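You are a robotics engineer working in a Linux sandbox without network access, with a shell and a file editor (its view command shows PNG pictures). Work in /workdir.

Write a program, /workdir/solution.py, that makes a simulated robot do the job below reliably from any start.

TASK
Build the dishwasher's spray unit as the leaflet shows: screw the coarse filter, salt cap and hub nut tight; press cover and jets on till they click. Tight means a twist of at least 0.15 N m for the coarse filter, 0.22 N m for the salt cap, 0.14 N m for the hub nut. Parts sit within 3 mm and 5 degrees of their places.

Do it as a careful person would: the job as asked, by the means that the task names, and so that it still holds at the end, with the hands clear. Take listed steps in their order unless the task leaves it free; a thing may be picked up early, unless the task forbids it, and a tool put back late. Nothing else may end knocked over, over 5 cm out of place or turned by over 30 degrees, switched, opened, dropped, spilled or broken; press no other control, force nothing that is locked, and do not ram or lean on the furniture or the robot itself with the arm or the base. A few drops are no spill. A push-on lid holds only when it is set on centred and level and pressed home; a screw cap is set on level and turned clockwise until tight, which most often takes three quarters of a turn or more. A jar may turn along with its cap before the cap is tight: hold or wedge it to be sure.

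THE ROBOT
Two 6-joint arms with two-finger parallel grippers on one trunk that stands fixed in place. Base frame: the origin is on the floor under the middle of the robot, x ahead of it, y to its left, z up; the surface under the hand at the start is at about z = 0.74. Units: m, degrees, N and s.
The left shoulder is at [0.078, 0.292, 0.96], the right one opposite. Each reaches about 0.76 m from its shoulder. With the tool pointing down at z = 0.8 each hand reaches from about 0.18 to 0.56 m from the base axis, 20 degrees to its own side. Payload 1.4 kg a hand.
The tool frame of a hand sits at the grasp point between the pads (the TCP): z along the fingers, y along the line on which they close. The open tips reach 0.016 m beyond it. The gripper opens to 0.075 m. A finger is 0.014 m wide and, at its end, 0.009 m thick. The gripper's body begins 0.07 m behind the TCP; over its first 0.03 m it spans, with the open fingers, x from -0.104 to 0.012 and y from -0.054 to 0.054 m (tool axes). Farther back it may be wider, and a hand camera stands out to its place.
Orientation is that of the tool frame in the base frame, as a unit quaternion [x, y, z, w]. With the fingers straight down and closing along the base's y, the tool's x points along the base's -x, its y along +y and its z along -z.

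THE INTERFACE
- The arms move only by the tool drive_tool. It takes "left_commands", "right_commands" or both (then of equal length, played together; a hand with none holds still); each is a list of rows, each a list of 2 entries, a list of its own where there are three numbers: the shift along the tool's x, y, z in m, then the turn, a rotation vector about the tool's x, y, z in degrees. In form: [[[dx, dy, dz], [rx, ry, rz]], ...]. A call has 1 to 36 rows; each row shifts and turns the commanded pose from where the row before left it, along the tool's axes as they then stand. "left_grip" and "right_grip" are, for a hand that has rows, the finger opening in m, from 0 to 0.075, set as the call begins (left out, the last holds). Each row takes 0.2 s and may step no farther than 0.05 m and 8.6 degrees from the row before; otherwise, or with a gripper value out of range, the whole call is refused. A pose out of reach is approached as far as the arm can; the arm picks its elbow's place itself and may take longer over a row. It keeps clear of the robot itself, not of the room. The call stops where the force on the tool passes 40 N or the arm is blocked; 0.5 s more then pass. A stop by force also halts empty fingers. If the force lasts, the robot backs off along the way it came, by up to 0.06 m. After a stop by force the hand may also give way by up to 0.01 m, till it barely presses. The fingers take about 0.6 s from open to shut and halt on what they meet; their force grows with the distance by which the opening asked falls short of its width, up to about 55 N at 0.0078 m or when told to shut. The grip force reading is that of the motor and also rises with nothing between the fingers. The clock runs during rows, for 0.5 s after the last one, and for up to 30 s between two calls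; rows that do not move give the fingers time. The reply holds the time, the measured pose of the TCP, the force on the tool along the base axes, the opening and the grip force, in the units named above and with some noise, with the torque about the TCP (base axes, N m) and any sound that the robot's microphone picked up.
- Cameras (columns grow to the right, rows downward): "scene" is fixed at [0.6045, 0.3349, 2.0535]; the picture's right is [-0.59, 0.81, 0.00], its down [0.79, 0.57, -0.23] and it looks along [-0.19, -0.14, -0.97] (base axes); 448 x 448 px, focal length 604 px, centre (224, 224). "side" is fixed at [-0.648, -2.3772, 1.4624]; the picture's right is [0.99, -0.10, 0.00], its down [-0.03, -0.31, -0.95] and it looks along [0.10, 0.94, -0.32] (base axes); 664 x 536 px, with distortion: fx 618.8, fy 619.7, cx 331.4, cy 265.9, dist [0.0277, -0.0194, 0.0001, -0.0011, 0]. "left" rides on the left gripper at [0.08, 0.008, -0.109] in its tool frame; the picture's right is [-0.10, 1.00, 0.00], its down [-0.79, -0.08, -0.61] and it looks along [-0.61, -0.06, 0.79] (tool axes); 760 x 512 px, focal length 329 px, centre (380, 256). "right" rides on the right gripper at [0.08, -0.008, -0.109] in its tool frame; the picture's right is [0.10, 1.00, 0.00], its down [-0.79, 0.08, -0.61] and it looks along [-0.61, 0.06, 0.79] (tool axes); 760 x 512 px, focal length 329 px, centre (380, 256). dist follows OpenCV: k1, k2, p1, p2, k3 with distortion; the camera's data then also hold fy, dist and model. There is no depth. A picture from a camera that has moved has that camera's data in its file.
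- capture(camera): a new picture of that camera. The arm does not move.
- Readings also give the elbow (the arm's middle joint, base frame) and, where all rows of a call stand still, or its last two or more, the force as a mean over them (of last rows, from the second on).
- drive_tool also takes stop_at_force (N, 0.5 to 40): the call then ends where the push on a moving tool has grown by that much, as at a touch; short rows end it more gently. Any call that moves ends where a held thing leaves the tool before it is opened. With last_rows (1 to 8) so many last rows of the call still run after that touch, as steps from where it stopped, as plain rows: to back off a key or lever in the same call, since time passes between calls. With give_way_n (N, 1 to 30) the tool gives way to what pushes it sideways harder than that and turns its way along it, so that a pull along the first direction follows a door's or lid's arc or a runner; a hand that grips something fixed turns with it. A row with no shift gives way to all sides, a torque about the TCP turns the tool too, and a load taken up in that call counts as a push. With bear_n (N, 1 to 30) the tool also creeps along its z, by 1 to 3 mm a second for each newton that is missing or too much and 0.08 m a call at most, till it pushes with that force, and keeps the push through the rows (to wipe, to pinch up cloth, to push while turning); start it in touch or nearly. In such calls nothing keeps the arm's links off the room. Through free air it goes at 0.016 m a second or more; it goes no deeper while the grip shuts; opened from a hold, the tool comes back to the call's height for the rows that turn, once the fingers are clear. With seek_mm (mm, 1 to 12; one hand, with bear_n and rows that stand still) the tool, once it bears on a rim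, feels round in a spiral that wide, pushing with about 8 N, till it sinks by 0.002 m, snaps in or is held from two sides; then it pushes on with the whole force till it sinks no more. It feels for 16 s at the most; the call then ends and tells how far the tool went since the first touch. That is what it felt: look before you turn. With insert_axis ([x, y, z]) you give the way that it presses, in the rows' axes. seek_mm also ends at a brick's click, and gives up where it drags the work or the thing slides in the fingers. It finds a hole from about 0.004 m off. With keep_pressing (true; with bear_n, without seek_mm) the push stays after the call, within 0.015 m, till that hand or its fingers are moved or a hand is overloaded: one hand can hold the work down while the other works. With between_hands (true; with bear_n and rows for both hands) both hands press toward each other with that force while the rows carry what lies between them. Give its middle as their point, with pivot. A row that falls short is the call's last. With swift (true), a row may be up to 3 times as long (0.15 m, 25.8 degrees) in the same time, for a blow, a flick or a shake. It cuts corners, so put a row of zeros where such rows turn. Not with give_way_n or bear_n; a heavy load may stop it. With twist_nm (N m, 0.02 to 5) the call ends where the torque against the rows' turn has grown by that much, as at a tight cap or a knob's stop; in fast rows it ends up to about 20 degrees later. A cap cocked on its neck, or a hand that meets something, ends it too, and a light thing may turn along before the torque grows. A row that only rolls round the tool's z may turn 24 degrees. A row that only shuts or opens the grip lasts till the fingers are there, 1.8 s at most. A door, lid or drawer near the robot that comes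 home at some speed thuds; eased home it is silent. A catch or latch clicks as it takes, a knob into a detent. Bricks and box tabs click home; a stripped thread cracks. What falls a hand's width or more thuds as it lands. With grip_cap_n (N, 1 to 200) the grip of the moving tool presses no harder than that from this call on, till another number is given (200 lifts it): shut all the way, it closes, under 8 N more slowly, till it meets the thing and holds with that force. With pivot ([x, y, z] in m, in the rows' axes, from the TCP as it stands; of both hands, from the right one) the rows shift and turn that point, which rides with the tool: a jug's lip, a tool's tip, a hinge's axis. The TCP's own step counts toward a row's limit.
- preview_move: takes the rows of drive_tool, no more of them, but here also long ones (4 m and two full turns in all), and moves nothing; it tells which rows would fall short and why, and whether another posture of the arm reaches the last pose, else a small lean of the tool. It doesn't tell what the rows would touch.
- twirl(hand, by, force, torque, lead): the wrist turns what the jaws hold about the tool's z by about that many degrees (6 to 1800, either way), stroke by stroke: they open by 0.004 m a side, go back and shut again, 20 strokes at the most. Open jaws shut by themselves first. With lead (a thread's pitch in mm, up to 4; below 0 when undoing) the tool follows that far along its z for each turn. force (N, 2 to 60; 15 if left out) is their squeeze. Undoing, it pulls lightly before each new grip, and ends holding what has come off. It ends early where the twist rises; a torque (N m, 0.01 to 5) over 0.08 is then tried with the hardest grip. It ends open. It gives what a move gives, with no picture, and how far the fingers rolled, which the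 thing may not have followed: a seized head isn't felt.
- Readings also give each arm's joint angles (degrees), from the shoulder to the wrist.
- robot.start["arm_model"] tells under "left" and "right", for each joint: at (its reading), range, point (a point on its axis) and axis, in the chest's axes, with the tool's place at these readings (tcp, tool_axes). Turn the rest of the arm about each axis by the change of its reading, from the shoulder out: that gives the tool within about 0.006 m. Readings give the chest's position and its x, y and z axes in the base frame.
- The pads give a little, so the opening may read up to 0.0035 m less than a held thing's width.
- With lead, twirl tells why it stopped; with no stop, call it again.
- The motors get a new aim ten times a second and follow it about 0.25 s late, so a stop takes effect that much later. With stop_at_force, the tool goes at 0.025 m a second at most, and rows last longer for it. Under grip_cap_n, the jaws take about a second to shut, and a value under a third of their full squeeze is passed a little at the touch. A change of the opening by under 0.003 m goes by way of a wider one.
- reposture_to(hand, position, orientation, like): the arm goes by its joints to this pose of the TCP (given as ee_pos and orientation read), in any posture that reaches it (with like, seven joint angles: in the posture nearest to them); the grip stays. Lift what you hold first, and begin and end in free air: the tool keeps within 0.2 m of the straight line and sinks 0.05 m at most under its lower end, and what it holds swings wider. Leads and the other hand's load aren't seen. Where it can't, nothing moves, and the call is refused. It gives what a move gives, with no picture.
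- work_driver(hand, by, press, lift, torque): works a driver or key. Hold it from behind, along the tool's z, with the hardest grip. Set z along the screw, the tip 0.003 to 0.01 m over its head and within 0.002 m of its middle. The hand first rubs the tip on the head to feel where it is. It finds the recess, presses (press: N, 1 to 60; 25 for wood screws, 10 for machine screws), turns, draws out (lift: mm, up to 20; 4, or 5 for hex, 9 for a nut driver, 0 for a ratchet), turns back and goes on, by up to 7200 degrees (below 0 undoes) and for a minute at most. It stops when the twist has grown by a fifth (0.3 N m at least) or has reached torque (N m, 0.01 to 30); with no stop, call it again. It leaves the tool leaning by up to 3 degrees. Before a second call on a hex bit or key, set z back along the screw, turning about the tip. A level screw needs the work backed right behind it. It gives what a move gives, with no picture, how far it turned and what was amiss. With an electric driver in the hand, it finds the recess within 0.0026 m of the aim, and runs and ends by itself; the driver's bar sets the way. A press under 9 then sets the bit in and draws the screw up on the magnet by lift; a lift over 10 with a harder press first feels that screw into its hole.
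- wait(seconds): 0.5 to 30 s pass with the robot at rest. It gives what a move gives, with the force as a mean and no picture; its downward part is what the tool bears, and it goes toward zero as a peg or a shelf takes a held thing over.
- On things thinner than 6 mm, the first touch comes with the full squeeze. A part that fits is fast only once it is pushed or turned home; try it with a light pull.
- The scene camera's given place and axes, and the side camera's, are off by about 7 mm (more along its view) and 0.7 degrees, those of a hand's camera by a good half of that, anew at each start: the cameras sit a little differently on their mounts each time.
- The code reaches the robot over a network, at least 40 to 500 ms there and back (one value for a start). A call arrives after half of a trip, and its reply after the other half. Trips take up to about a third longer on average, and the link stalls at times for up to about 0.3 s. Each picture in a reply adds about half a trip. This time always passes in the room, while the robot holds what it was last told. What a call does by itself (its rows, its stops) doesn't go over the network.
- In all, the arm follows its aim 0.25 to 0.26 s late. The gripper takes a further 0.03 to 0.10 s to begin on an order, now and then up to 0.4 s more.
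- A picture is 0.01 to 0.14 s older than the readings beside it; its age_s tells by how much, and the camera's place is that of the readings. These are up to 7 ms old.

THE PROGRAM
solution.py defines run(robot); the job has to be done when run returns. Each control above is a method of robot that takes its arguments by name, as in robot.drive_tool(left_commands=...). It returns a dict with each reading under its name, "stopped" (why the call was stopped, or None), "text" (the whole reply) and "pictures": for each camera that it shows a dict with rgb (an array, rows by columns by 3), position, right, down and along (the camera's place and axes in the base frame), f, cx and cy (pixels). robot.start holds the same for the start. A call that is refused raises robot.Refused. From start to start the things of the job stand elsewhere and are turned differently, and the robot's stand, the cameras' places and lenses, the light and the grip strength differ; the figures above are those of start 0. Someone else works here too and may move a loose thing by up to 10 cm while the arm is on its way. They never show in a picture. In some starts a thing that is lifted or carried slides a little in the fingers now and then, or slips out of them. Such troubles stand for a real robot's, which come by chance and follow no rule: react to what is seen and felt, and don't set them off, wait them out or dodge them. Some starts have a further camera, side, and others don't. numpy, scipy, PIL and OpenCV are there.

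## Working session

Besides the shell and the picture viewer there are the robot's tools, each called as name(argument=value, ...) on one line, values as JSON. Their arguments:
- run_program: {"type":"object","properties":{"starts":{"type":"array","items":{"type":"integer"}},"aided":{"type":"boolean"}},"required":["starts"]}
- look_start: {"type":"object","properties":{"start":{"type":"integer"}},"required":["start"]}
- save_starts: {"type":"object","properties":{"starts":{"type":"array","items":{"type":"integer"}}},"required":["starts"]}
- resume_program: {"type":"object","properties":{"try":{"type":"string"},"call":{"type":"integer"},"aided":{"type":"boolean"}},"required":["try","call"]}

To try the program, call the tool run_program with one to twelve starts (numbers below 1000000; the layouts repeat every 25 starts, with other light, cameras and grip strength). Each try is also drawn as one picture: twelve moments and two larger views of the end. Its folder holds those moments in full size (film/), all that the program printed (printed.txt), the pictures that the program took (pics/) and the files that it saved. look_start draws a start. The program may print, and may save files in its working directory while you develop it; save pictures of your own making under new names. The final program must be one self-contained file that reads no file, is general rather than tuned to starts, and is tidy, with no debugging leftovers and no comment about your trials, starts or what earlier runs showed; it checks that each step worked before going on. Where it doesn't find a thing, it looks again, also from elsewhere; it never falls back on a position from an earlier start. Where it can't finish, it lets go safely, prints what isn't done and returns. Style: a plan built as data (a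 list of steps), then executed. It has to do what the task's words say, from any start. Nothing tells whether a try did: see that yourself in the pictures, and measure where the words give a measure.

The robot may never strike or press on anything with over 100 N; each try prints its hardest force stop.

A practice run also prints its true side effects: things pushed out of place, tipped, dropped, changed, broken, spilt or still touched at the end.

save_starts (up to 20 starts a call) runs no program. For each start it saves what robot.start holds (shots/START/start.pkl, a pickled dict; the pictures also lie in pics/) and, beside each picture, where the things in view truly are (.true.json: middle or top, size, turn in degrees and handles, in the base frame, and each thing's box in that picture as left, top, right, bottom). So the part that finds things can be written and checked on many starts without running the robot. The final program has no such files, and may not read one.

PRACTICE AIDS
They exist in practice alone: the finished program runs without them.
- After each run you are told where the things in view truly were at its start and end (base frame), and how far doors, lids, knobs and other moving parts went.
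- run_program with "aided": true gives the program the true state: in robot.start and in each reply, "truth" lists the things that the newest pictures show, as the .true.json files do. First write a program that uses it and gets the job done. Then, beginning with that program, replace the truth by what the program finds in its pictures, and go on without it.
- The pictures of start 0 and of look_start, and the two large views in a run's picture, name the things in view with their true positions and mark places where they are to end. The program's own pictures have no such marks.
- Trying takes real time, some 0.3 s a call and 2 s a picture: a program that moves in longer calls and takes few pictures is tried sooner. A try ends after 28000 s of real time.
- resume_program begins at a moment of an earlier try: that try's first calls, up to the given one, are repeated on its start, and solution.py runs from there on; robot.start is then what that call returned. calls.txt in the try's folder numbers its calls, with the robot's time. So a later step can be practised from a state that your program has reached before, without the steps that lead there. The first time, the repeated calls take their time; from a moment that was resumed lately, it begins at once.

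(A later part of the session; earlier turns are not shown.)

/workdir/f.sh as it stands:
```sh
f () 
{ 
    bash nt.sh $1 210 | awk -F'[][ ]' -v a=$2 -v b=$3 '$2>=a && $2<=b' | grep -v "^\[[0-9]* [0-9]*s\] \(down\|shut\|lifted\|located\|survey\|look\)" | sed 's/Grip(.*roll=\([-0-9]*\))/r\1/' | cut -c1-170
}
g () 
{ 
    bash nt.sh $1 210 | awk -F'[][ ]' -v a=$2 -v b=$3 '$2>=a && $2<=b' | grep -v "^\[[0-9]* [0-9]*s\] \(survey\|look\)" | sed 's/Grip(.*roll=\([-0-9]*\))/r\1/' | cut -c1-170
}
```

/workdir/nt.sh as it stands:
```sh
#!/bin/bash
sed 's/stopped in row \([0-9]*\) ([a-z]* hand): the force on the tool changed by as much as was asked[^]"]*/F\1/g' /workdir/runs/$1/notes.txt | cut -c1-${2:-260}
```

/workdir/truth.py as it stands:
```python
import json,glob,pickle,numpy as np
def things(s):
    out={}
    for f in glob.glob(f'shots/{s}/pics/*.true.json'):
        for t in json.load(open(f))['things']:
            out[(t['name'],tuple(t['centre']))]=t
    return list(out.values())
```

run_program(starts=[100,101,103,104,105,106,108,110,116,117,120,122])

```text
start 100: the program ran to its end; ended at 464 s after 240 calls; force stops 0; side effects: none; picture: runs/036_start100/film.png
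truly, at the start (base frame, m): drain valve middle [0.528, 0.185, 0.751], turned -108.0 degrees; mesh plate middle [0.327, 0.44, 0.749], turned 82.0 degrees; fine filter middle [0.56, 0.123, 0.773], turned -91.0 degrees; salt seal middle [0.475, 0.031, 0.756], turned -110.0 degrees; bearing washer middle [0.45, -0.038, 0.757], turned -110.0 degrees; spray arm middle [0.567, 0.403, 0.749], turned -94.0 degrees; pump cover middle [0.362, -0.021, 0.748], turned 89.0 degrees; coarse filter middle [0.568, 0.035, 0.768], turned -178.0 degrees; salt cap middle [0.589, -0.092, 0.75], turned -110.0 degrees; hub nut middle [0.478, 0.198, 0.749], turned 10.0 degrees; orange jet middle [0.267, 0.227, 0.748], turned 7.0 degrees; orange jet middle [0.379, 0.048, 0.748], turned 151.0 degrees; white jet middle [0.361, -0.149, 0.746], turned -124.0 degrees; white jet middle [0.308, 0.021, 0.746], turned -19.0 degrees; crumb catcher middle [0.31, -0.225, 0.765], turned -90.0 degrees; washer rest middle [0.464, 0.001, 0.747], turned -110.0 degrees
truly, at the end (base frame, m): mesh plate middle [0.327, 0.464, 0.749], turned 12.0 degrees; fine filter middle [0.56, 0.123, 0.773], turned -91.0 degrees; salt seal middle [0.475, 0.031, 0.756], turned -110.0 degrees; bearing washer middle [0.45, -0.038, 0.757], turned -110.0 degrees; spray arm middle [0.567, 0.403, 0.749], turned -94.0 degrees; pump cover middle [0.324, 0.225, 0.803], turned -157.0 degrees; coarse filter middle [0.568, 0.035, 0.768], turned -178.0 degrees; salt cap middle [0.589, -0.092, 0.75], turned -110.0 degrees; hub nut middle [0.478, 0.198, 0.749], turned 10.0 degrees; orange jet middle [0.379, 0.048, 0.748], turned 151.0 degrees; white jet middle [0.361, -0.149, 0.746], turned -124.0 degrees; white jet middle [0.308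, 0.021, 0.746], turned -19.0 degrees; trap bottom middle [0.31, -0.315, 0.768], turned -78.0 degrees; trap body middle [0.418, -0.275, 0.779], turned 80.0 degrees; crumb catcher middle [0.31, -0.225, 0.765], turned -90.0 degrees; cone washer middle [0.535, -0.375, 0.752], turned -90.0 degrees
Gave up at 'lay mesh plate': no free way for the left hand.
Not done: lay mesh plate, lay fine filter, screw coarse filter, lay salt seal, screw salt cap, lay bearing washer, lay spray arm, screw hub nut, press orange jet, press orange jet, press white jet, press white jet, align spray arm

start 101: the program ran to its end; ended at 1635 s after 843 calls; force stops 0; side effects: none; picture: runs/036_start101/film.png
truly, at the start (base frame, m): drain valve middle [0.272, -0.008, 0.751], turned 61.0 degrees; mesh plate middle [0.338, 0.47, 0.749], turned -82.0 degrees; fine filter middle [0.552, 0.206, 0.773], turned 139.0 degrees; salt seal middle [0.45, -0.017, 0.756], turned -87.0 degrees; bearing washer middle [0.453, -0.091, 0.757], turned -87.0 degrees; spray arm middle [0.529, 0.435, 0.749], turned -64.0 degrees; pump cover middle [0.301, -0.12, 0.748], turned 168.0 degrees; coarse filter middle [0.554, 0.107, 0.768], turned 135.0 degrees; salt cap middle [0.557, -0.191, 0.75], turned -4.0 degrees; hub nut middle [0.372, -0.069, 0.749], turned -85.0 degrees; orange jet middle [0.297, 0.044, 0.748], turned 178.0 degrees; orange jet middle [0.502, -0.144, 0.748], turned -20.0 degrees; white jet middle [0.536, -0.093, 0.746], turned 106.0 degrees; white jet middle [0.45, -0.143, 0.746], turned -108.0 degrees; crumb catcher middle [0.31, -0.225, 0.765], turned -90.0 degrees; trap body middle [0.418, -0.275, 0.779], turned 80.0 degrees
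truly, at the end (base frame, m): mesh plate middle [0.36, 0.235, 0.824], turned -90.0 degrees; fine filter middle [0.359, 0.28, 0.793], turned -107.0 degrees; salt seal middle [0.36, 0.107, 0.817], turned -10.0 degrees; bearing washer middle [0.36, 0.185, 0.841], turned -2.0 degrees; spray arm middle [0.36, 0.186, 0.853], turned 89.0 degrees; coarse filter middle [0.36, 0.28, 0.814], turned -5.0 degrees; salt cap middle [0.36, 0.107, 0.83], turned 71.0 degrees; hub nut middle [0.36, 0.185, 0.87], turned -84.0 degrees; orange jet middle [0.358, 0.056, 0.864], turned 159.0 degrees; orange jet middle [0.362, 0.316, 0.864], turned 123.0 degrees; white jet middle [0.361, 0.258, 0.862], turned -27.0 degrees; white jet middle [0.359, 0.114, 0.864], turned 180.0 degrees; trap bottom middle [0.31, -0.315, 0.768], turned -78.0 degrees; crumb catcher middle [0.31, -0.225, 0.765], turned -90.0 degrees; trap body middle [0.418, -0.275, 0.779], turned 80.0 degrees; cone washer middle [0.535, -0.375, 0.752], turned -90.0 degrees
The spray unit is built.

start 103: the program ran to its end; ended at 2302 s after 1053 calls; force stops 0; side effects: none; picture: runs/036_start103/film.png
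truly, at the start (base frame, m): drain valve middle [0.361, -0.09, 0.751], turned -130.0 degrees; mesh plate middle [0.456, 0.338, 0.749], turned 143.0 degrees; fine filter middle [0.657, -0.059, 0.773], turned 36.0 degrees; salt seal middle [0.529, -0.067, 0.756], turned -91.0 degrees; bearing washer middle [0.527, -0.14, 0.757], turned -91.0 degrees; spray arm middle [0.67, 0.254, 0.749], turned 85.0 degrees; pump cover middle [0.395, -0.237, 0.748], turned 26.0 degrees; coarse filter middle [0.568, 0.049, 0.768], turned 175.0 degrees; salt cap middle [0.489, -0.216, 0.75], turned 132.0 degrees; hub nut middle [0.414, -0.112, 0.749], turned -97.0 degrees; orange jet middle [0.439, -0.045, 0.748], turned -69.0 degrees; orange jet middle [0.576, -0.298, 0.748], turned 156.0 degrees; white jet middle [0.505, -0.294, 0.746], turned 9.0 degrees; white jet middle [0.335, 0.065, 0.746], turned -119.0 degrees; crumb catcher middle [0.41, -0.325, 0.765], turned -90.0 degrees; trap bottom middle [0.41, -0.415, 0.768], turned -78.0 degrees
truly, at the end (base frame, m): mesh plate middle [0.459, 0.135, 0.824], turned -90.0 degrees; fine filter middle [0.46, 0.179, 0.793], turned 84.0 degrees; salt seal middle [0.46, 0.007, 0.817], turned 14.0 degrees; spray arm middle [0.461, 0.085, 0.853], turned 90.0 degrees; pump cover middle [0.424, 0.125, 0.803], turned 166.0 degrees; coarse filter middle [0.46, 0.18, 0.814], turned -20.0 degrees; salt cap middle [0.46, 0.007, 0.83], turned -152.0 degrees; hub nut middle [0.46, 0.085, 0.87], turned -88.0 degrees; orange jet middle [0.461, 0.215, 0.864], turned 59.0 degrees; orange jet middle [0.46, -0.045, 0.864], turned -17.0 degrees; white jet middle [0.461, 0.157, 0.862], turned 12.0 degrees; white jet middle [0.46, 0.013, 0.862],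 turned -102.0 degrees; trap bottom middle [0.41, -0.415, 0.768], turned -78.0 degrees; crumb catcher middle [0.41, -0.325, 0.765], turned -90.0 degrees; trap body middle [0.518, -0.375, 0.779], turned 80.0 degrees
The spray unit is built.

start 104: the program ran to its end; ended at 1744 s after 911 calls; force stops 0; side effects: none; picture: runs/036_start104/film.png
truly, at the start (base frame, m): drain valve middle [0.26, -0.131, 0.751], turned -138.0 degrees; mesh plate middle [0.285, 0.321, 0.749], turned -16.0 degrees; fine filter middle [0.533, -0.076, 0.773], turned -32.0 degrees; salt seal middle [0.285, -0.215, 0.756], turned -93.0 degrees; bearing washer middle [0.281, -0.289, 0.757], turned -93.0 degrees; spray arm middle [0.457, 0.194, 0.749], turned -82.0 degrees; pump cover middle [0.481, 0.002, 0.748], turned 100.0 degrees; coarse filter middle [0.551, 0.174, 0.768], turned -2.0 degrees; salt cap middle [0.51, -0.178, 0.75], turned 68.0 degrees; hub nut middle [0.45, -0.299, 0.749], turned -78.0 degrees; orange jet middle [0.213, 0.09, 0.748], turned 85.0 degrees; orange jet middle [0.314, -0.148, 0.748], turned 128.0 degrees; white jet middle [0.212, -0.197, 0.746], turned 97.0 degrees; white jet middle [0.204, 0.02, 0.746], turned 69.0 degrees; trap body middle [0.368, -0.425, 0.779], turned 80.0 degrees; crumb catcher middle [0.26, -0.375, 0.765], turned -90.0 degrees
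truly, at the end (base frame, m): drain valve middle [0.274, 0.075, 0.792], turned -19.0 degrees; mesh plate middle [0.31, 0.086, 0.824], turned -90.0 degrees; fine filter middle [0.31, 0.13, 0.793], turned -123.0 degrees; salt seal middle [0.31, -0.043, 0.817], turned -34.0 degrees; bearing washer middle [0.31, 0.035, 0.841], turned -89.0 degrees; spray arm middle [0.31, 0.035, 0.853], turned -90.0 degrees; pump cover middle [0.274, 0.075, 0.803], turned 89.0 degrees; coarse filter middle [0.31, 0.13, 0.814], turned 147.0 degrees; salt cap middle [0.31, -0.043, 0.83], turned 138.0 degrees; hub nut middle [0.31, 0.035, 0.87], turned -133.0 degrees; orange jet middle [0.311, 0.165, 0.864], turned -14.0 degrees; orange jet middle [0.309, -0.095, 0.864], turned -142.0 degrees; white jet middle [0.31, 0.107, 0.862], turned 54.0 degrees; white jet middle [0.309, -0.037, 0.862], turned -158.0 degrees; crumb catcher middle [0.26, -0.375, 0.765], turned -90.0 degrees; trap bottom middle [0.26, -0.465, 0.768], turned -78.0 degrees
The spray unit is built.

start 105: the program ran to its end; ended at 2115 s after 983 calls; force stops 0; side effects: none; picture: runs/036_start105/film.png
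truly, at the start (base frame, m): drain valve middle [0.331, -0.068, 0.751], turned 39.0 degrees; mesh plate middle [0.351, 0.391, 0.749], turned 98.0 degrees; fine filter middle [0.579, -0.078, 0.773], turned -37.0 degrees; salt seal middle [0.403, -0.072, 0.756], turned -76.0 degrees; bearing washer middle [0.421, -0.144, 0.757], turned -76.0 degrees; spray arm middle [0.538, 0.342, 0.749], turned 83.0 degrees; coarse filter middle [0.533, 0.1, 0.768], turned 3.0 degrees; salt cap middle [0.522, -0.226, 0.75], turned -137.0 degrees; hub nut middle [0.326, -0.179, 0.749], turned -78.0 degrees; orange jet middle [0.334, -0.016, 0.748], turned -27.0 degrees; orange jet middle [0.277, 0.182, 0.748], turned -4.0 degrees; white jet middle [0.538, 0.036, 0.746], turned -120.0 degrees; white jet middle [0.43, -0.203, 0.746], turned 49.0 degrees; trap bottom middle [0.31, -0.365, 0.768], turned -78.0 degrees; trap body middle [0.418, -0.325, 0.779], turned 80.0 degrees; crumb catcher middle [0.31, -0.275, 0.765], turned -90.0 degrees
truly, at the end (base frame, m): drain valve middle [0.324, 0.175, 0.792], turned -102.0 degrees; mesh plate middle [0.36, 0.185, 0.824], turned -90.0 degrees; fine filter middle [0.36, 0.229, 0.793], turned 107.0 degrees; salt seal middle [0.36, 0.057, 0.817], turned -113.0 degrees; bearing washer middle [0.36, 0.135, 0.841], turned -106.0 degrees; spray arm middle [0.359, 0.135, 0.853], turned 90.0 degrees; coarse filter middle [0.36, 0.23, 0.814], turned 164.0 degrees; salt cap middle [0.36, 0.057, 0.83], turned -56.0 degrees; hub nut middle [0.36, 0.135, 0.87], turned 138.0 degrees; orange jet middle [0.36, 0.005, 0.864], turned -140.0 degrees; white jet middle [0.359, 0.063, 0.862], turned 179.0 degrees; white jet middle [0.359, 0.207, 0.863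], turned 54.0 degrees; trap bottom middle [0.31, -0.365, 0.768], turned -78.0 degrees; crumb catcher middle [0.31, -0.275, 0.765], turned -90.0 degrees; trap body middle [0.418, -0.325, 0.779], turned 80.0 degrees; large seal middle [0.535, -0.34, 0.758], turned -90.0 degrees
The spray unit is built.

start 106: the program ran to its end; ended at 233 s after 117 calls; force stops 0; side effects: none; picture: runs/036_start106/film.png
truly, at the start (base frame, m): drain valve middle [0.437, -0.167, 0.751], turned 162.0 degrees; mesh plate middle [0.356, 0.356, 0.749], turned 105.0 degrees; fine filter middle [0.447, 0.064, 0.773], turned 50.0 degrees; salt seal middle [0.319, -0.094, 0.756], turned -82.0 degrees; bearing washer middle [0.33, -0.167, 0.757], turned -82.0 degrees; spray arm middle [0.509, 0.293, 0.749], turned 83.0 degrees; pump cover middle [0.548, 0.073, 0.748], turned -2.0 degrees; coarse filter middle [0.457, -0.072, 0.768], turned -112.0 degrees; salt cap middle [0.528, -0.231, 0.75], turned 22.0 degrees; hub nut middle [0.241, -0.086, 0.749], turned -42.0 degrees; orange jet middle [0.209, 0.139, 0.748], turned -46.0 degrees; orange jet middle [0.51, -0.005, 0.748], turned 28.0 degrees; white jet middle [0.24, -0.241, 0.746], turned -26.0 degrees; white jet middle [0.296, -0.244, 0.746], turned 90.0 degrees; crumb catcher middle [0.26, -0.325, 0.765], turned -90.0 degrees; trap body middle [0.368, -0.375, 0.779], turned 80.0 degrees
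truly, at the end (base frame, m): mesh plate middle [0.356, 0.356, 0.749], turned 105.0 degrees; fine filter middle [0.447, 0.064, 0.773], turned 50.0 degrees; salt seal middle [0.319, -0.094, 0.756], turned -82.0 degrees; bearing washer middle [0.33, -0.167, 0.757], turned -82.0 degrees; spray arm middle [0.509, 0.293, 0.749], turned 83.0 degrees; pump cover middle [0.274, 0.125, 0.803], turned -20.0 degrees; coarse filter middle [0.457, -0.072, 0.768], turned -112.0 degrees; salt cap middle [0.528, -0.231, 0.75], turned 22.0 degrees; hub nut middle [0.241, -0.086, 0.749], turned -42.0 degrees; orange jet middle [0.209, 0.139, 0.748], turned -46.0 degrees; orange jet middle [0.51, -0.005, 0.748], turned 28.0 degrees; white jet middle [0.24, -0.241, 0.746], turned -26.0 degrees; white jet middle [0.296, -0.244, 0.746], turned 90.0 degrees; trap bottom middle [0.26, -0.415, 0.768], turned -78.0 degrees; crumb catcher middle [0.26, -0.325, 0.765], turned -90.0 degrees; trap body middle [0.368, -0.375, 0.779], turned 80.0 degrees
Gave up at 'lay mesh plate': no hand can bring it to its place.
Not done: lay mesh plate, lay fine filter, screw coarse filter, lay salt seal, screw salt cap, lay bearing washer, lay spray arm, screw hub nut, press orange jet, press orange jet, press white jet, press white jet, align spray arm

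start 108: the program ran to its end; ended at 1714 s after 907 calls; force stops 0; side effects: none; picture: runs/036_start108/film.png
truly, at the start (base frame, m): drain valve middle [0.405, 0.048, 0.751], turned -141.0 degrees; mesh plate middle [0.446, 0.451, 0.749], turned 108.0 degrees; fine filter middle [0.643, 0.191, 0.773], turned 87.0 degrees; salt seal middle [0.492, -0.012, 0.756], turned -80.0 degrees; bearing washer middle [0.504, -0.085, 0.757], turned -80.0 degrees; spray arm middle [0.627, 0.423, 0.749], turned -93.0 degrees; pump cover middle [0.46, -0.179, 0.748], turned -37.0 degrees; coarse filter middle [0.605, -0.162, 0.768], turned 25.0 degrees; salt cap middle [0.545, 0.279, 0.75], turned 84.0 degrees; hub nut middle [0.583, -0.034, 0.749], turned -122.0 degrees; orange jet middle [0.429, -0.08, 0.748], turned 84.0 degrees; orange jet middle [0.428, -0.026, 0.748], turned 62.0 degrees; white jet middle [0.371, -0.173, 0.746], turned 29.0 degrees; white jet middle [0.502, 0.156, 0.746], turned 23.0 degrees; crumb catcher middle [0.36, -0.225, 0.765], turned -90.0 degrees; trap bottom middle [0.36, -0.315, 0.768], turned -78.0 degrees
truly, at the end (base frame, m): mesh plate middle [0.41, 0.235, 0.824], turned -90.0 degrees; fine filter middle [0.41, 0.28, 0.793], turned -9.0 degrees; salt seal middle [0.41, 0.107, 0.817], turned -69.0 degrees; bearing washer middle [0.41, 0.185, 0.841], turned -76.0 degrees; spray arm middle [0.409, 0.185, 0.853], turned 90.0 degrees; pump cover middle [0.374, 0.225, 0.803], turned 90.0 degrees; coarse filter middle [0.41, 0.28, 0.814], turned 177.0 degrees; salt cap middle [0.41, 0.107, 0.83], turned 10.0 degrees; hub nut middle [0.41, 0.185, 0.87], turned -175.0 degrees; orange jet middle [0.409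, 0.315, 0.864], turned -23.0 degrees; orange jet middle [0.409, 0.055, 0.864], turned 3.0 degrees; white jet middle [0.409, 0.113, 0.863], turned -68.0 degrees; white jet middle [0.409, 0.257, 0.862], turned 57.0 degrees; trap bottom middle [0.36, -0.315, 0.768], turned -78.0 degrees; crumb catcher middle [0.36, -0.225, 0.765], turned -90.0 degrees; trap body middle [0.468, -0.275, 0.779], turned 80.0 degrees
The spray unit is built.

start 110: the program ran to its end; ended at 1083 s after 459 calls; force stops 0; side effects: none; picture: runs/036_start110/film.png
truly, at the start (base frame, m): drain valve middle [0.285, -0.24, 0.751], turned -15.0 degrees; mesh plate middle [0.34, 0.334, 0.749], turned 161.0 degrees; fine filter middle [0.441, 0.086, 0.773], turned -139.0 degrees; salt seal middle [0.308, -0.109, 0.756], turned -92.0 degrees; bearing washer middle [0.305, -0.183, 0.757], turned -92.0 degrees; spray arm middle [0.51, 0.322, 0.749], turned -92.0 degrees; pump cover middle [0.194, -0.176, 0.748], turned 90.0 degrees; coarse filter middle [0.498, -0.097, 0.768], turned -112.0 degrees; salt cap middle [0.505, -0.229, 0.75], turned -172.0 degrees; hub nut middle [0.444, -0.305, 0.749], turned 99.0 degrees; orange jet middle [0.225, -0.043, 0.748], turned -107.0 degrees; orange jet middle [0.183, 0.124, 0.748], turned -26.0 degrees; white jet middle [0.379, -0.054, 0.746], turned 158.0 degrees; white jet middle [0.391, -0.206, 0.746], turned 88.0 degrees; crumb catcher middle [0.26, -0.325, 0.765], turned -90.0 degrees; trap body middle [0.368, -0.375, 0.779], turned 80.0 degrees
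truly, at the end (base frame, m): drain valve middle [0.274, 0.125, 0.792], turned 37.0 degrees; mesh plate middle [0.34, 0.334, 0.749], turned 161.0 degrees; fine filter middle [0.441, 0.086, 0.773], turned -139.0 degrees; salt seal middle [0.308, -0.109, 0.756], turned -92.0 degrees; bearing washer middle [0.305, -0.183, 0.757], turned -92.0 degrees; spray arm middle [0.51, 0.322, 0.749], turned -92.0 degrees; pump cover middle [0.194, -0.176, 0.748], turned 90.0 degrees; coarse filter middle [0.498, -0.097, 0.768], turned -112.0 degrees; salt cap middle [0.505, -0.229, 0.75], turned -172.0 degrees; hub nut middle [0.444, -0.305, 0.749], turned 99.0 degrees; orange jet middle [0.225, -0.043, 0.748], turned -107.0 degrees; orange jet middle [0.183, 0.124, 0.748], turned -26.0 degrees; white jet middle [0.379, -0.054, 0.746], turned 158.0 degrees; white jet middle [0.391, -0.206, 0.746], turned 88.0 degrees; trap bottom middle [0.26, -0.415, 0.768], turned -78.0 degrees; crumb catcher middle [0.26, -0.325, 0.765], turned -90.0 degrees
Gave up at 'press pump cover': it is nowhere to be seen.
Not done: press pump cover, lay mesh plate, lay fine filter, screw coarse filter, lay salt seal, screw salt cap, lay bearing washer, lay spray arm, screw hub nut, press orange jet, press orange jet, press white jet, press white jet, align spray arm

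start 116: the program ran to its end; ended at 2636 s after 1300 calls; force stops 0; side effects: none; picture: runs/036_start116/film.png
truly, at the start (base frame, m): drain valve middle [0.644, -0.033, 0.751], turned 168.0 degrees; mesh plate middle [0.52, 0.42, 0.749], turned 87.0 degrees; fine filter middle [0.58, -0.102, 0.773], turned -68.0 degrees; salt seal middle [0.491, -0.052, 0.756], turned -97.0 degrees; bearing washer middle [0.482, -0.125, 0.757], turned -97.0 degrees; spray arm middle [0.664, 0.339, 0.749], turned -86.0 degrees; pump cover middle [0.675, -0.09, 0.748], turned 5.0 degrees; coarse filter middle [0.4, -0.071, 0.768], turned 173.0 degrees; salt cap middle [0.581, 0.157, 0.75], turned -69.0 degrees; hub nut middle [0.329, -0.208, 0.749], turned -87.0 degrees; orange jet middle [0.462, -0.181, 0.748], turned 100.0 degrees; orange jet middle [0.348, 0.011, 0.748], turned 107.0 degrees; white jet middle [0.383, -0.193, 0.746], turned -159.0 degrees; white jet middle [0.376, -0.129, 0.746], turned 105.0 degrees; crumb catcher middle [0.41, -0.275, 0.765], turned -90.0 degrees; washer rest middle [0.488, -0.084, 0.747], turned -97.0 degrees
truly, at the end (base frame, m): drain valve middle [0.424, 0.175, 0.792], turned 43.0 degrees; mesh plate middle [0.46, 0.185, 0.824], turned -90.0 degrees; fine filter middle [0.46, 0.231, 0.793], turned 71.0 degrees; salt seal middle [0.46, 0.057, 0.817], turned -87.0 degrees; bearing washer middle [0.46, 0.135, 0.841], turned 72.0 degrees; spray arm middle [0.461, 0.135, 0.853], turned -90.0 degrees; pump cover middle [0.424, 0.175, 0.803], turned 3.0 degrees; coarse filter middle [0.46, 0.23, 0.814], turned -15.0 degrees; salt cap middle [0.46, 0.057, 0.83], turned 6.0 degrees; hub nut middle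 [0.46, 0.135, 0.87], turned -115.0 degrees; orange jet middle [0.461, 0.005, 0.864], turned -86.0 degrees; orange jet middle [0.46, 0.265, 0.864], turned 59.0 degrees; white jet middle [0.46, 0.207, 0.863], turned -15.0 degrees; white jet middle [0.461, 0.063, 0.862], turned -154.0 degrees; trap bottom middle [0.41, -0.365, 0.768], turned -78.0 degrees; crumb catcher middle [0.41, -0.275, 0.765], turned -90.0 degrees
The spray unit is built.

start 117: the program ran to its end; ended at 2117 s after 1075 calls; force stops 0; side effects: none; picture: runs/036_start117/film.png
truly, at the start (base frame, m): drain valve middle [0.456, -0.05, 0.751], turned 99.0 degrees; mesh plate middle [0.398, 0.452, 0.749], turned 77.0 degrees; fine filter middle [0.628, 0.093, 0.773], turned 168.0 degrees; salt seal middle [0.53, -0.05, 0.756], turned -87.0 degrees; bearing washer middle [0.533, -0.124, 0.757], turned -87.0 degrees; spray arm middle [0.615, 0.397, 0.749], turned -100.0 degrees; pump cover middle [0.543, 0.053, 0.748], turned -93.0 degrees; coarse filter middle [0.527, 0.195, 0.768], turned -167.0 degrees; salt cap middle [0.33, 0.007, 0.75], turned 10.0 degrees; hub nut middle [0.441, -0.183, 0.749], turned -40.0 degrees; orange jet middle [0.319, 0.198, 0.748], turned -119.0 degrees; orange jet middle [0.453, -0.132, 0.748], turned -71.0 degrees; white jet middle [0.494, 0.047, 0.746], turned -36.0 degrees; white jet middle [0.308, -0.069, 0.746], turned 66.0 degrees; crumb catcher middle [0.36, -0.225, 0.765], turned -90.0 degrees; trap bottom middle [0.36, -0.315, 0.768], turned -78.0 degrees
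truly, at the end (base frame, m): drain valve middle [0.374, 0.225, 0.792], turned -34.0 degrees; mesh plate middle [0.409, 0.236, 0.824], turned -90.0 degrees; fine filter middle [0.41, 0.28, 0.793], turned -176.0 degrees; salt seal middle [0.41, 0.107, 0.817], turned -70.0 degrees; spray arm middle [0.41, 0.185, 0.853], turned -90.0 degrees; pump cover middle [0.374, 0.225, 0.804], turned -148.0 degrees; coarse filter middle [0.41, 0.28, 0.814], turned -8.0 degrees; salt cap middle [0.41, 0.107, 0.83], turned 73.0 degrees; hub nut middle [0.41, 0.185, 0.87], turned -35.0 degrees; orange jet middle [0.41, 0.315, 0.864], turned -36.0 degrees; orange jet middle [0.411, 0.055, 0.864], turned -106.0 degrees; white jet middle [0.411, 0.113, 0.862], turned -119.0 degrees; white jet middle [0.41, 0.257, 0.862], turned 163.0 degrees; trap bottom middle [0.36, -0.315, 0.768], turned -78.0 degrees; crumb catcher middle [0.36, -0.225, 0.765], turned -90.0 degrees; trap body middle [0.468, -0.275, 0.779], turned 80.0 degrees
The spray unit is built.

start 120: the program ran to its end; ended at 1870 s after 953 calls; force stops 0; side effects: none; picture: runs/036_start120/film.png
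truly, at the start (base frame, m): drain valve middle [0.54, 0.177, 0.751], turned -43.0 degrees; mesh plate middle [0.445, 0.372, 0.749], turned -11.0 degrees; fine filter middle [0.579, 0.016, 0.773], turned -79.0 degrees; salt seal middle [0.471, -0.151, 0.756], turned -115.0 degrees; bearing washer middle [0.439, -0.218, 0.757], turned -115.0 degrees; spray arm middle [0.614, 0.257, 0.749], turned -93.0 degrees; pump cover middle [0.509, -0.063, 0.748], turned -124.0 degrees; coarse filter middle [0.399, -0.055, 0.768], turned 107.0 degrees; salt cap middle [0.657, -0.198, 0.75], turned -153.0 degrees; hub nut middle [0.415, -0.283, 0.749], turned -90.0 degrees; orange jet middle [0.544, -0.277, 0.748], turned 8.0 degrees; white jet middle [0.284, 0.176, 0.746], turned -88.0 degrees; white jet middle [0.322, 0.048, 0.746], turned -35.0 degrees; trap bottom middle [0.36, -0.415, 0.768], turned -78.0 degrees; crumb catcher middle [0.36, -0.325, 0.765], turned -90.0 degrees; trap body middle [0.468, -0.375, 0.779], turned 80.0 degrees
truly, at the end (base frame, m): drain valve middle [0.374, 0.125, 0.792], turned -57.0 degrees; mesh plate middle [0.409, 0.136, 0.824], turned -90.0 degrees; fine filter middle [0.409, 0.181, 0.793], turned -6.0 degrees; salt seal middle [0.41, 0.007, 0.817], turned 167.0 degrees; bearing washer middle [0.41, 0.085, 0.841], turned 93.0 degrees; spray arm middle [0.41, 0.086, 0.853], turned -90.0 degrees; pump cover middle [0.375, 0.125, 0.803], turned 10.0 degrees; coarse filter middle [0.41, 0.18, 0.814], turned -21.0 degrees; salt cap middle [0.41, 0.007, 0.83], turned 37.0 degrees; hub nut middle [0.41, 0.085, 0.87], turned 96.0 degrees; orange jet middle [0.41, -0.044, 0.864], turned 20.0 degrees; white jet middle [0.41, 0.157, 0.862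], turned 26.0 degrees; white jet middle [0.41, 0.013, 0.862], turned 90.0 degrees; trap bottom middle [0.36, -0.415, 0.768], turned -78.0 degrees; crumb catcher middle [0.36, -0.325, 0.765], turned -90.0 degrees; trap body middle [0.468, -0.375, 0.779], turned 80.0 degrees
The spray unit is built.

start 122: the program ran to its end; ended at 2270 s after 1223 calls; force stops 0; side effects: none; picture: runs/036_start122/film.png
truly, at the start (base frame, m): drain valve middle [0.398, -0.325, 0.751], turned -132.0 degrees; mesh plate middle [0.638, 0.017, 0.749], turned -41.0 degrees; fine filter middle [0.485, -0.404, 0.773], turned 143.0 degrees; salt seal middle [0.357, -0.376, 0.756], turned -127.0 degrees; bearing washer middle [0.312, -0.435, 0.757], turned -127.0 degrees; spray arm middle [0.72, -0.12, 0.749], turned -131.0 degrees; pump cover middle [0.194, -0.401, 0.748], turned 115.0 degrees; coarse filter middle [0.281, -0.215, 0.768], turned -143.0 degrees; salt cap middle [0.282, -0.518, 0.75], turned 71.0 degrees; hub nut middle [0.348, -0.559, 0.749], turned 110.0 degrees; orange jet middle [0.406, -0.052, 0.748], turned -120.0 degrees; orange jet middle [0.546, -0.28, 0.748], turned 84.0 degrees; white jet middle [0.379, -0.488, 0.746], turned -47.0 degrees; washer rest middle [0.337, -0.401, 0.747], turned -127.0 degrees; leaflet middle [0.702, -0.411, 0.873], turned -135.0 degrees; trap body middle [0.136, -0.525, 0.779], turned 35.0 degrees
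truly, at the end (base frame, m): mesh plate middle [0.456, -0.123, 0.824], turned -135.0 degrees; fine filter middle [0.488, -0.092, 0.793], turned 101.0 degrees; salt seal middle [0.365, -0.215, 0.817], turned -67.0 degrees; bearing washer middle [0.42, -0.159, 0.841], turned -66.0 degrees; spray arm middle [0.421, -0.158, 0.853], turned -135.0 degrees; pump cover middle [0.424, -0.105, 0.803], turned 115.0 degrees; coarse filter middle [0.488, -0.092, 0.814], turned 12.0 degrees; salt cap middle [0.366, -0.214, 0.83], turned 94.0 degrees; hub nut middle [0.421, -0.159, 0.87], turned 80.0 degrees; orange jet middle [0.513, -0.067, 0.864], turned 4.0 degrees; orange jet middle [0.329, -0.25, 0.864], turned -12.0 degrees; white jet middle [0.37, -0.209, 0.863], turned 6.0 degrees; white jet middle [0.472, -0.108, 0.862], turned 162.0 degrees; washer rest middle [0.335, -0.406, 0.747], turned -128.0 degrees; crumb catcher middle [0.095, -0.414, 0.765], turned -135.0 degrees; trap body middle [0.136, -0.525, 0.779], turned 35.0 degrees
The spray unit is built.
```

```bash
cd /workdir; for s in runs/036_*; do echo "== $s"; grep -h "FAIL\|STOP\|blocked" $s/notes.txt | sed 's/  */ /g' | cut -c1-200; done; . f.sh; echo; g 036_start100 90 240 | cut -c1-200
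```

```text
== runs/036_start100
[88 188s] FAILURE lay mesh plate no free way for the left hand
[111 233s] FAILURE lay mesh plate no free way for the left hand
[131 271s] FAILURE lay mesh plate no free way for the left hand
[155 314s] FAILURE lay mesh plate no free way for the left hand
[181 358s] FAILURE lay mesh plate no free way for the left hand
[208 402s] FAILURE lay mesh plate no free way for the left hand
[229 441s] FAILURE lay mesh plate no free way for the left hand
== runs/036_start101
[90 194s] blocked 0.018000000000000002 [-0.5 -3.3 21.1 -0.4 0.1 0. ] [ -59.8 -310.1 41.1 170.9 55.5 -0.3] [2.8, -5.0, -1.2]
[90 194s] FAILURE press pump cover the fingers met something beside it
== runs/036_start103
[193 454s] blocked 0 [-3.1 -0.1 -4.2 -0.1 0.6 0.2] [ 188.3 -145.9 69.3 -28.9 135. 11.4] [2.9, 1.2, -0.4]
[193 454s] FAILURE lay fine filter the fingers met something beside it
[267 608s] blocked 0.01928060988620898 [-9.6 2.5 11.9 0.3 0.6 0. ] [ 95.2 -36.1 63.4 6.1 159.6 -0.8] [3.1, -1.4, -0.5]
[267 608s] FAILURE screw coarse filter the fingers met something beside it
[355 787s] blocked 0 [-3.3 -2. -4.6 -0.1 0.7 -0. ] [ 68.1 -155.5 25.9 -120.2 -133.4 0.9] [-1.7, -0.2, -1.5]
[355 787s] FAILURE lay salt seal the fingers met something beside it
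[517 1123s] blocked 0.011677406036526847 [-2.6 4.4 6.7 0.4 0.5 0.2] [-103.3 -151. 24.2 101. 139.6 -8.8] [-3.7, 4.0, 1.5]
[517 1123s] FAILURE lay bearing washer the fingers met something beside it
[615 1312s] blocked 0.020000000000000004 [-2.4 2.5 11. 0.5 0.3 0. ] [ -48.7 -195.8 31. -178.5 -18.8 0.3] [1.8, -2.7, 0.0]
[615 1312s] FAILURE screw hub nut the fingers met something beside it
== runs/036_start104
== runs/036_start105
[71 186s] blocked 0.013 [-0.7 -0.4 21.5 -0.4 0.3 -0.1] [ 101.1 17. 46.5 -46.6 -173.7 0.8] [-1.7, 0.5, 5.7]
[71 186s] FAILURE press pump cover the fingers met something beside it
[161 348s] FAILURE lay mesh plate the fingers did not close on it
[165 357s] FAILURE lay mesh plate it is not where it was
[522 1117s] STOP stopped in row 9 (left hand): the held thing left the tool; the commanded pose is now the measured one
[522 1117s] FAILURE lay spray arm the left hand was stopped on its way: stopped in row 9 (left hand): the held thing left the tool; the commanded pose is now the measured one
[815 1778s] FAILURE press white jet it is not where it was
[822 1801s] FAILURE press white jet it is not where it was
== runs/036_start106
[74 149s] blocked 0.018277679013983788 [-3.4 3.7 13. 0.4 0.8 0.1] [ 236.8 -8.3 33.9 128.5 -115.5 10. ] [-3.1, 0.7, 0.9]
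[74 149s] FAILURE press pump cover the fingers met something beside it
[114 206s] FAILURE lay mesh plate no hand can bring it to its place
[115 212s] FAILURE lay mesh plate no hand can bring it to its place
[115 212s] FAILURE lay mesh plate no hand can bring it to its place
[115 212s] FAILURE lay mesh plate no hand can bring it to its place
[115 212s] FAILURE lay mesh plate no hand can bring it to its place
[115 212s] FAILURE lay mesh plate no hand can bring it to its place
[115 212s] FAILURE lay mesh plate no hand can bring it to its place
== runs/036_start108
[160 290s] FAILURE lay mesh plate the fingers did not close on it
[164 299s] FAILURE lay mesh plate it is not where it was
[477 883s] FAILURE lay bearing washer it is not where it was
== runs/036_start110
[262 610s] FAILURE press pump cover it is nowhere to be seen
[358 842s] FAILURE press pump cover it is nowhere to be seen
[458 1077s] FAILURE press pump cover it is nowhere to be seen
== runs/036_start116
[141 368s] blocked 0 [ 2.3 2.6 9.2 0.3 -0.5 -0. ] [ 180. -169.1 40. -29.3 137.8 10.6] [-8.2, -4.3, 0.8]
[141 368s] FAILURE lay drain valve the fingers met something beside it
[332 736s] blocked 0 [ 3. 0.6 3.4 -0.3 -0.4 0.2] [121.9 20.7 33.8 25. 159.8 -4.2] [3.7, -0.7, 0.0]
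[332 736s] FAILURE make room on the bench the fingers met something beside it
[504 1059s] FAILURE lay salt seal it is not where it was
[1227 2506s] blocked 0 [-2.5 1.6 -0.6 0.2 0.3 0.1] [-116.6 -180.7 18.4 -64.4 -167.7 -0.2] [-2.6, 3.2, -0.3]
[1227 2506s] FAILURE press white jet the fingers met something beside it
== runs/036_start117
[141 287s] FAILURE press pump cover it does not go home
[203 396s] FAILURE lay mesh plate no free way for the left hand
== runs/036_start120
== runs/036_start122
[127 231s] STOP stopped in row 8 (left hand): the arm was blocked; the commanded pose is now the measured one
[127 231s] FAILURE lay mesh plate the left hand was stopped on its way: stopped in row 8 (left hand): the arm was blocked; the commanded pose is now the measured one
[128 242s] STOP stopped in row 24 (left hand): the arm was blocked; the commanded pose is now the measured one
[128 242s] FAILURE lay mesh plate the left hand was stopped on its way: stopped in row 24 (left hand): the arm was blocked; the commanded pose is now the measured one
[274 503s] blocked 0 [ 0.7 1.6 6.3 0.7 -0.1 -0. ] [ 190.1 -99.9 69.8 -78.7 -161.7 -1. ] [-2.1, -0.1, 13.2]
[274 503s] FAILURE screw coarse filter the fingers met something beside it
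[280 517s] FAILURE screw coarse filter it is not where it was
[538 922s] FAILURE lay spray arm it is not where it was
[721 1326s] FAILURE press orange jet the fingers did not close on it
[725 1337s] FAILURE press orange jet it is not where it was
[968 1741s] FAILURE press white jet the spray arm cannot be held
[1013 1847s] FAILURE press white jet the spray arm cannot be held
[1065 1960s] FAILURE press white jet the spray arm cannot be held
[1111 2067s] FAILURE press white jet the spray arm cannot be held

[94 203s] in hand 0.84 118 / 0.85 119 [-0.5 -0.8 -0.1  0.2 -0.   0.3] [-0.5 -0.8 -0.1  0.2 -0.   0.3]
[96 207s] aside ["F7"] [ 0.9 -0.7  0.8  0.2 -0.  -0.2]
[100 214s] ===== mesh plate 9.2 left r0 tilt 0 0 [-28.1 279.3   0.    0.    0.   11.8] [-89. 280.   0.]
[104 221s] located mesh plate [-1.1 -2.1  0.3 -0.  -0.   0.1]
[109 229s] down [ 0.3 -0.5  0.1  0.1 -0.2 -0.1]
[110 231s] shut 0.0114 34.6 [-0.2 -0.4  0.2  0.2 -0.1 -0.1]
[111 233s] lifted 0.0114 [0. 0. 0.] []
[111 233s] FAILURE lay mesh plate no free way for the left hand
[115 242s] in hand 0.82 111 / 0.82 112 [-0.8 -0.8 -0.3  0.2 -0.3  0.2] [-0.8 -0.8 -0.4  0.2 -0.3  0.3]
[117 247s] aside ["F7"] [ 0.5  0.5  0.5 -0.3  0.   0. ]
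[121 254s] ===== mesh plate 9.2 left r0 tilt 0 0 [-28.5 280.5   0.    0.    0.   12. ] [-89. 280.   0.]
[124 260s] located mesh plate [ 0.7 -3.6  0.4 -0.  -0.  -0.4]
[129 268s] down [-0.4 -0.2  0.1  0.1 -0.   0. ]
[130 269s] shut 0.0111 32.8 [ 1.2  0.   0.2  0.2  0.  -0.3]
[131 271s] lifted 0.0111 [0. 0. 0.] []
[131 271s] FAILURE lay mesh plate no free way for the left hand
[135 281s] in hand 0.83 116 / 0.84 117 [-1.2 -0.7 -0.3  0.3 -0.1  0.5] [-1.  -0.6 -0.5  0.6 -0.2  0.5]
[137 285s] aside ["F7"] [-0.6 -1.4  0.5 -0.2  0.1  0.2]
[141 292s] ===== mesh plate 9.2 left r0 tilt 0 0 [-29.6 278.6   0.    0.    0.   12.2] [-89. 280.   0.]
[145 299s] located mesh plate [-0.6 -0.7  0.3 -0.  -0.  -0. ]
[153 310s] down [-0.4 -0.4  0.3 -0.  -0.   0.1]
[154 311s] shut 0.0113 34.8 [-0.6 -0.5  0.2 -0.  -0.   0.1]
[155 314s] lifted 0.0113 [0. 0. 0.] []
[155 314s] FAILURE lay mesh plate no free way for the left hand
[160 325s] in hand 0.84 115 / 0.85 117 [-0.4 -0.7 -0.3  0.4 -0.2  0.2] [-0.3 -0.6 -0.5  0.6 -0.3  0.2]
[162 329s] aside ["F7"] [ 0.6 -0.7  0.4 -0.1 -0.4 -0.4]
[166 336s] ===== mesh plate 9.2 left r0 tilt 0 0 [-28.4 279.3   0.    0.    0.   11.6] [-89. 280.   0.]
[169 342s] located mesh plate [ 0.1 -1.1  0.1 -0.  -0.  -0. ]
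[179 354s] down [-0.6  0.1 -0.1  0.1  0.1  0.2]
[180 355s] shut 0.0112 32.8 [-0.4  0.   0.1  0.   0.2  0.1]
[181 358s] lifted 0.0112 [0. 0. 0.] []
[181 358s] FAILURE lay mesh plate no free way for the left hand
[185 367s] in hand 0.82 112 / 0.85 115 [-0.7 -0.7 -0.5  0.2 -0.2  0.1] [-0.6 -0.7 -0.6  0.3 -0.3  0.1]
[187 372s] aside ["F7"] [ 0.4 -2.1  1.  -0.  -0.   0.4]
[191 378s] ===== mesh plate 9.2 left r0 tilt 0 0 [-28.6 277.9   0.    0.    0.   12.4] [-89. 280.   0.]
[196 387s] located mesh plate [-0.5 -1.   0.2 -0.  -0.   0. ]
[206 399s] down [-0.4 -0.3 -0.  -0.2  0.3 -0.2]
[207 400s] shut 0.0113 32.2 [-0.1  0.4 -0.2 -0.2  0.1 -0.1]
[208 402s] lifted 0.0113 [0. 0. 0.] []
[208 402s] FAILURE lay mesh plate no free way for the left hand
[212 412s] in hand 0.84 116 / 0.83 115 [-0.8 -0.8  0.   0.3 -0.3  0.1] [-0.7 -0.8 -0.   0.3 -0.3  0.1]
[214 417s] aside ["F7"] [-0.8 -0.2  0.4 -0.1 -0.1  0.5]
[218 423s] ===== mesh plate 9.2 left r0 tilt 0 0 [-29.8 279.8   0.    0.    0.   12.5] [-89. 280.   0.]
[221 429s] located mesh plate [ 0.7 -3.3  0.2 -0.  -0.  -0.6]
[227 438s] down [-0.2 -0.5 -0.1 -0.2  0.2 -0.1]
[228 439s] shut 0.0111 35.3 [ 0.4  0.1 -0.2 -0.   0.1  0.1]
[229 441s] lifted 0.0111 [0. 0. 0.] []
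[229 441s] FAILURE lay mesh plate no free way for the left hand
[233 450s] in hand 0.81 112 / 0.81 112 [-1.  -0.8  0.1  0.2 -0.3 -0. ] [-0.9 -0.8  0.1  0.3 -0.3 -0. ]
[235 454s] aside ["F7"] [-2.7 -2.2  0.7 -0.3  0.   0.2]
```

```bash
cd /workdir; cat an32.py; sed -n 28,60p dev.py; . f.sh; g 036_start100 70 92; g 036_start106 100 117; g 036_start117 185 215
```

```text
from wp import *
def state(run,s,calls):
    w=job(s)
    for c in calls:
        d=pickle.load(open(f'runs/{run}/look_{c:04d}.pkl','rb')); tub=d['tub']; w.calibration.place=np.r_[tub[:2,3],heading(tub)]
        for a,e in zip(w.arms,d.get('errors',[a.errors for a in w.arms])): a.calibrate(e,tub)
        w.placed={MOUNTS[i]:w.scene.parts[j] for i,j in d.get('placed',())}
        w.scene.fixed[3]=TRUNK,inverse(tub)
        for p,T,l in zip(w.scene.parts,d['poses'],d['loose']): p.pose,p.loose=T,l
        arm=w.arms[d['hand']=='right']; arm.joints=arm.aim(d['camera']@inverse(d['mount'])); arm.width=d['width']
        if d['held'] is not None: arm.part,arm.hold=w.scene.parts[d['held']],d['hold']
    return w,arm
def why(w,arm,T):
    sp=np.vstack([hand_spheres(arm.width),w.load(arm)])
    return [(k,round(gaps(T[None],sp,[t],-1).min()*1000),int(gaps(T[None],sp,[t],-1).argmin())) for k,t in enumerate(w.obstacles(arm)) if gaps(T[None],sp,[t],-1).min()<.02]
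if __name__=='__main__':
  for run,s,calls in (('032_start4',4,(4,17)),('032_start22',22,(7,3)),('032_start3',3,looks('032_start3')[-3:])):
    w,arm=state(run,s,calls); goal=inverse(w.calibration.tub) @ pose((0.24, arm.side * 0.365, 1.03), attitude(arm.side * 20, 0))
    print(run,arm.hand,mm(arm.tool),arm.joints,why(w,arm,arm.tool),why(w,arm,goal),mm(w.arms[1].tool))
    print([ (round(T[2,3],2),why(w,arm,T)) for T in arm.true(arm.sweep(arm.tool,goal,.06))])
cv2.setNumThreads(1)
_sums={}
def relook(run,call):
    """-> picture, scene, record of a logged look"""
    d=pickle.load(open(f'/workdir/runs/{run}/look_{call:04d}.pkl','rb'))
    if run not in _sums: _sums[run]={int(cv2.imread(f).sum()):f for f in glob.glob(f'/workdir/runs/{run}/pics/*t.png')}
    d['shot']['rgb']=cv2.imread(_sums[run][d['sum']])[:,:,::-1]
    S=Scene(inverse(d['tub']))
    for p,T,l in zip(S.parts,d['poses'],d['loose']): p.pose,p.loose=T,l
    d['tool']=d['camera']@inverse(d['mount'])
    return Picture(d['shot'],d['camera'],d['mount'],d['width']),S,d
def looks(run): return sorted(int(f[-8:-4]) for f in glob.glob(f'/workdir/runs/{run}/look_*.pkl'))
def mm(T,B=None): return np.round(difference(T,pose() if B is None else B)*([1000]*3+[57.3]*3),1)
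[71 159s] presented [ 0.1 -0.4 11.2 -0.1  0.   0.1]
[72 161s] lowered 8 ['heard: snap', "F8"] [ 0.1 -0.3  0.4 -0.1 -0.1 -0. ] [-0.5, 0.7, -0.8]
[77 166s] base 0.97 166 [-0.1  0.1  0.3 -0.  -0.   0.1]
[77 166s] mounted 0.91 60 [-0.1 -0.1  0.8  0.1  0.3 -0. ]
[77 166s] ===== mesh plate 9.3 left r0 tilt 0 0 [-33.3 257.    0.   -0.    0.   82. ] [-89. 280.   0.]
[81 176s] located mesh plate [-0.3 -2.7  0.4  0.  -0.  -0.1]
[85 183s] down [ 0.3 -0.4  0.4 -0.2  0.1 -0.4]
[86 184s] shut 0.0109 35.3 [ 0.5  0.1 -0.1 -0.  -0.1 -0.2]
[88 188s] lifted 0.0109 [0.   0.02 0.  ] []
[88 188s] FAILURE lay mesh plate no free way for the left hand
[107 198s] presented [-0.9 -0.1 10.3 -0.1  0.1  0.1]
[108 200s] lowered 8 ['heard: snap', "F7"] [-0.1  0.   0.8 -0.2 -0.2  0.2] [1.5, -1.8, -1.5]
[114 206s] base 0.85 158 [ 0.3  0.2  0.3  0.  -0.   0.1]
[114 206s] mounted 1.00 48 [-0.1  0.2  0.3  0.   0.1  0. ]
[114 206s] FAILURE lay mesh plate no hand can bring it to its place
[115 212s] FAILURE lay mesh plate no hand can bring it to its place
[115 212s] FAILURE lay mesh plate no hand can bring it to its place
[115 212s] FAILURE lay mesh plate no hand can bring it to its place
[115 212s] FAILURE lay mesh plate no hand can bring it to its place
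[115 212s] FAILURE lay mesh plate no hand can bring it to its place
[115 212s] FAILURE lay mesh plate no hand can bring it to its place
[186 375s] located mesh plate [-3.2 -2.5  2.1  0.  -0.   0.3]
[200 392s] down [-0.1  0.   0.2 -0.1  0.1  0.1]
[201 393s] shut 0.0113 27.5 [ 0.4  0.8 -0.  -0.2 -0.1  0.1]
[203 396s] lifted 0.0112 [0.01 0.   0.  ] []
[203 396s] FAILURE lay mesh plate no free way for the left hand
[208 410s] in hand 0.87 125 / 0.88 126 [-0.7 -0.7  0.   0.5 -0.4  0.1] [-0.7 -0.6  0.   0.6 -0.4  0.1]
[210 415s] aside ["F7"] [-0.4 -0.1  0.5 -0.   0.   0.1]
[214 422s] ===== mesh plate 14.3 left r0 tilt 20 0 [-89.4 259.9   0.    0.    0.   12.1] [ 0. 50. 78.]
```

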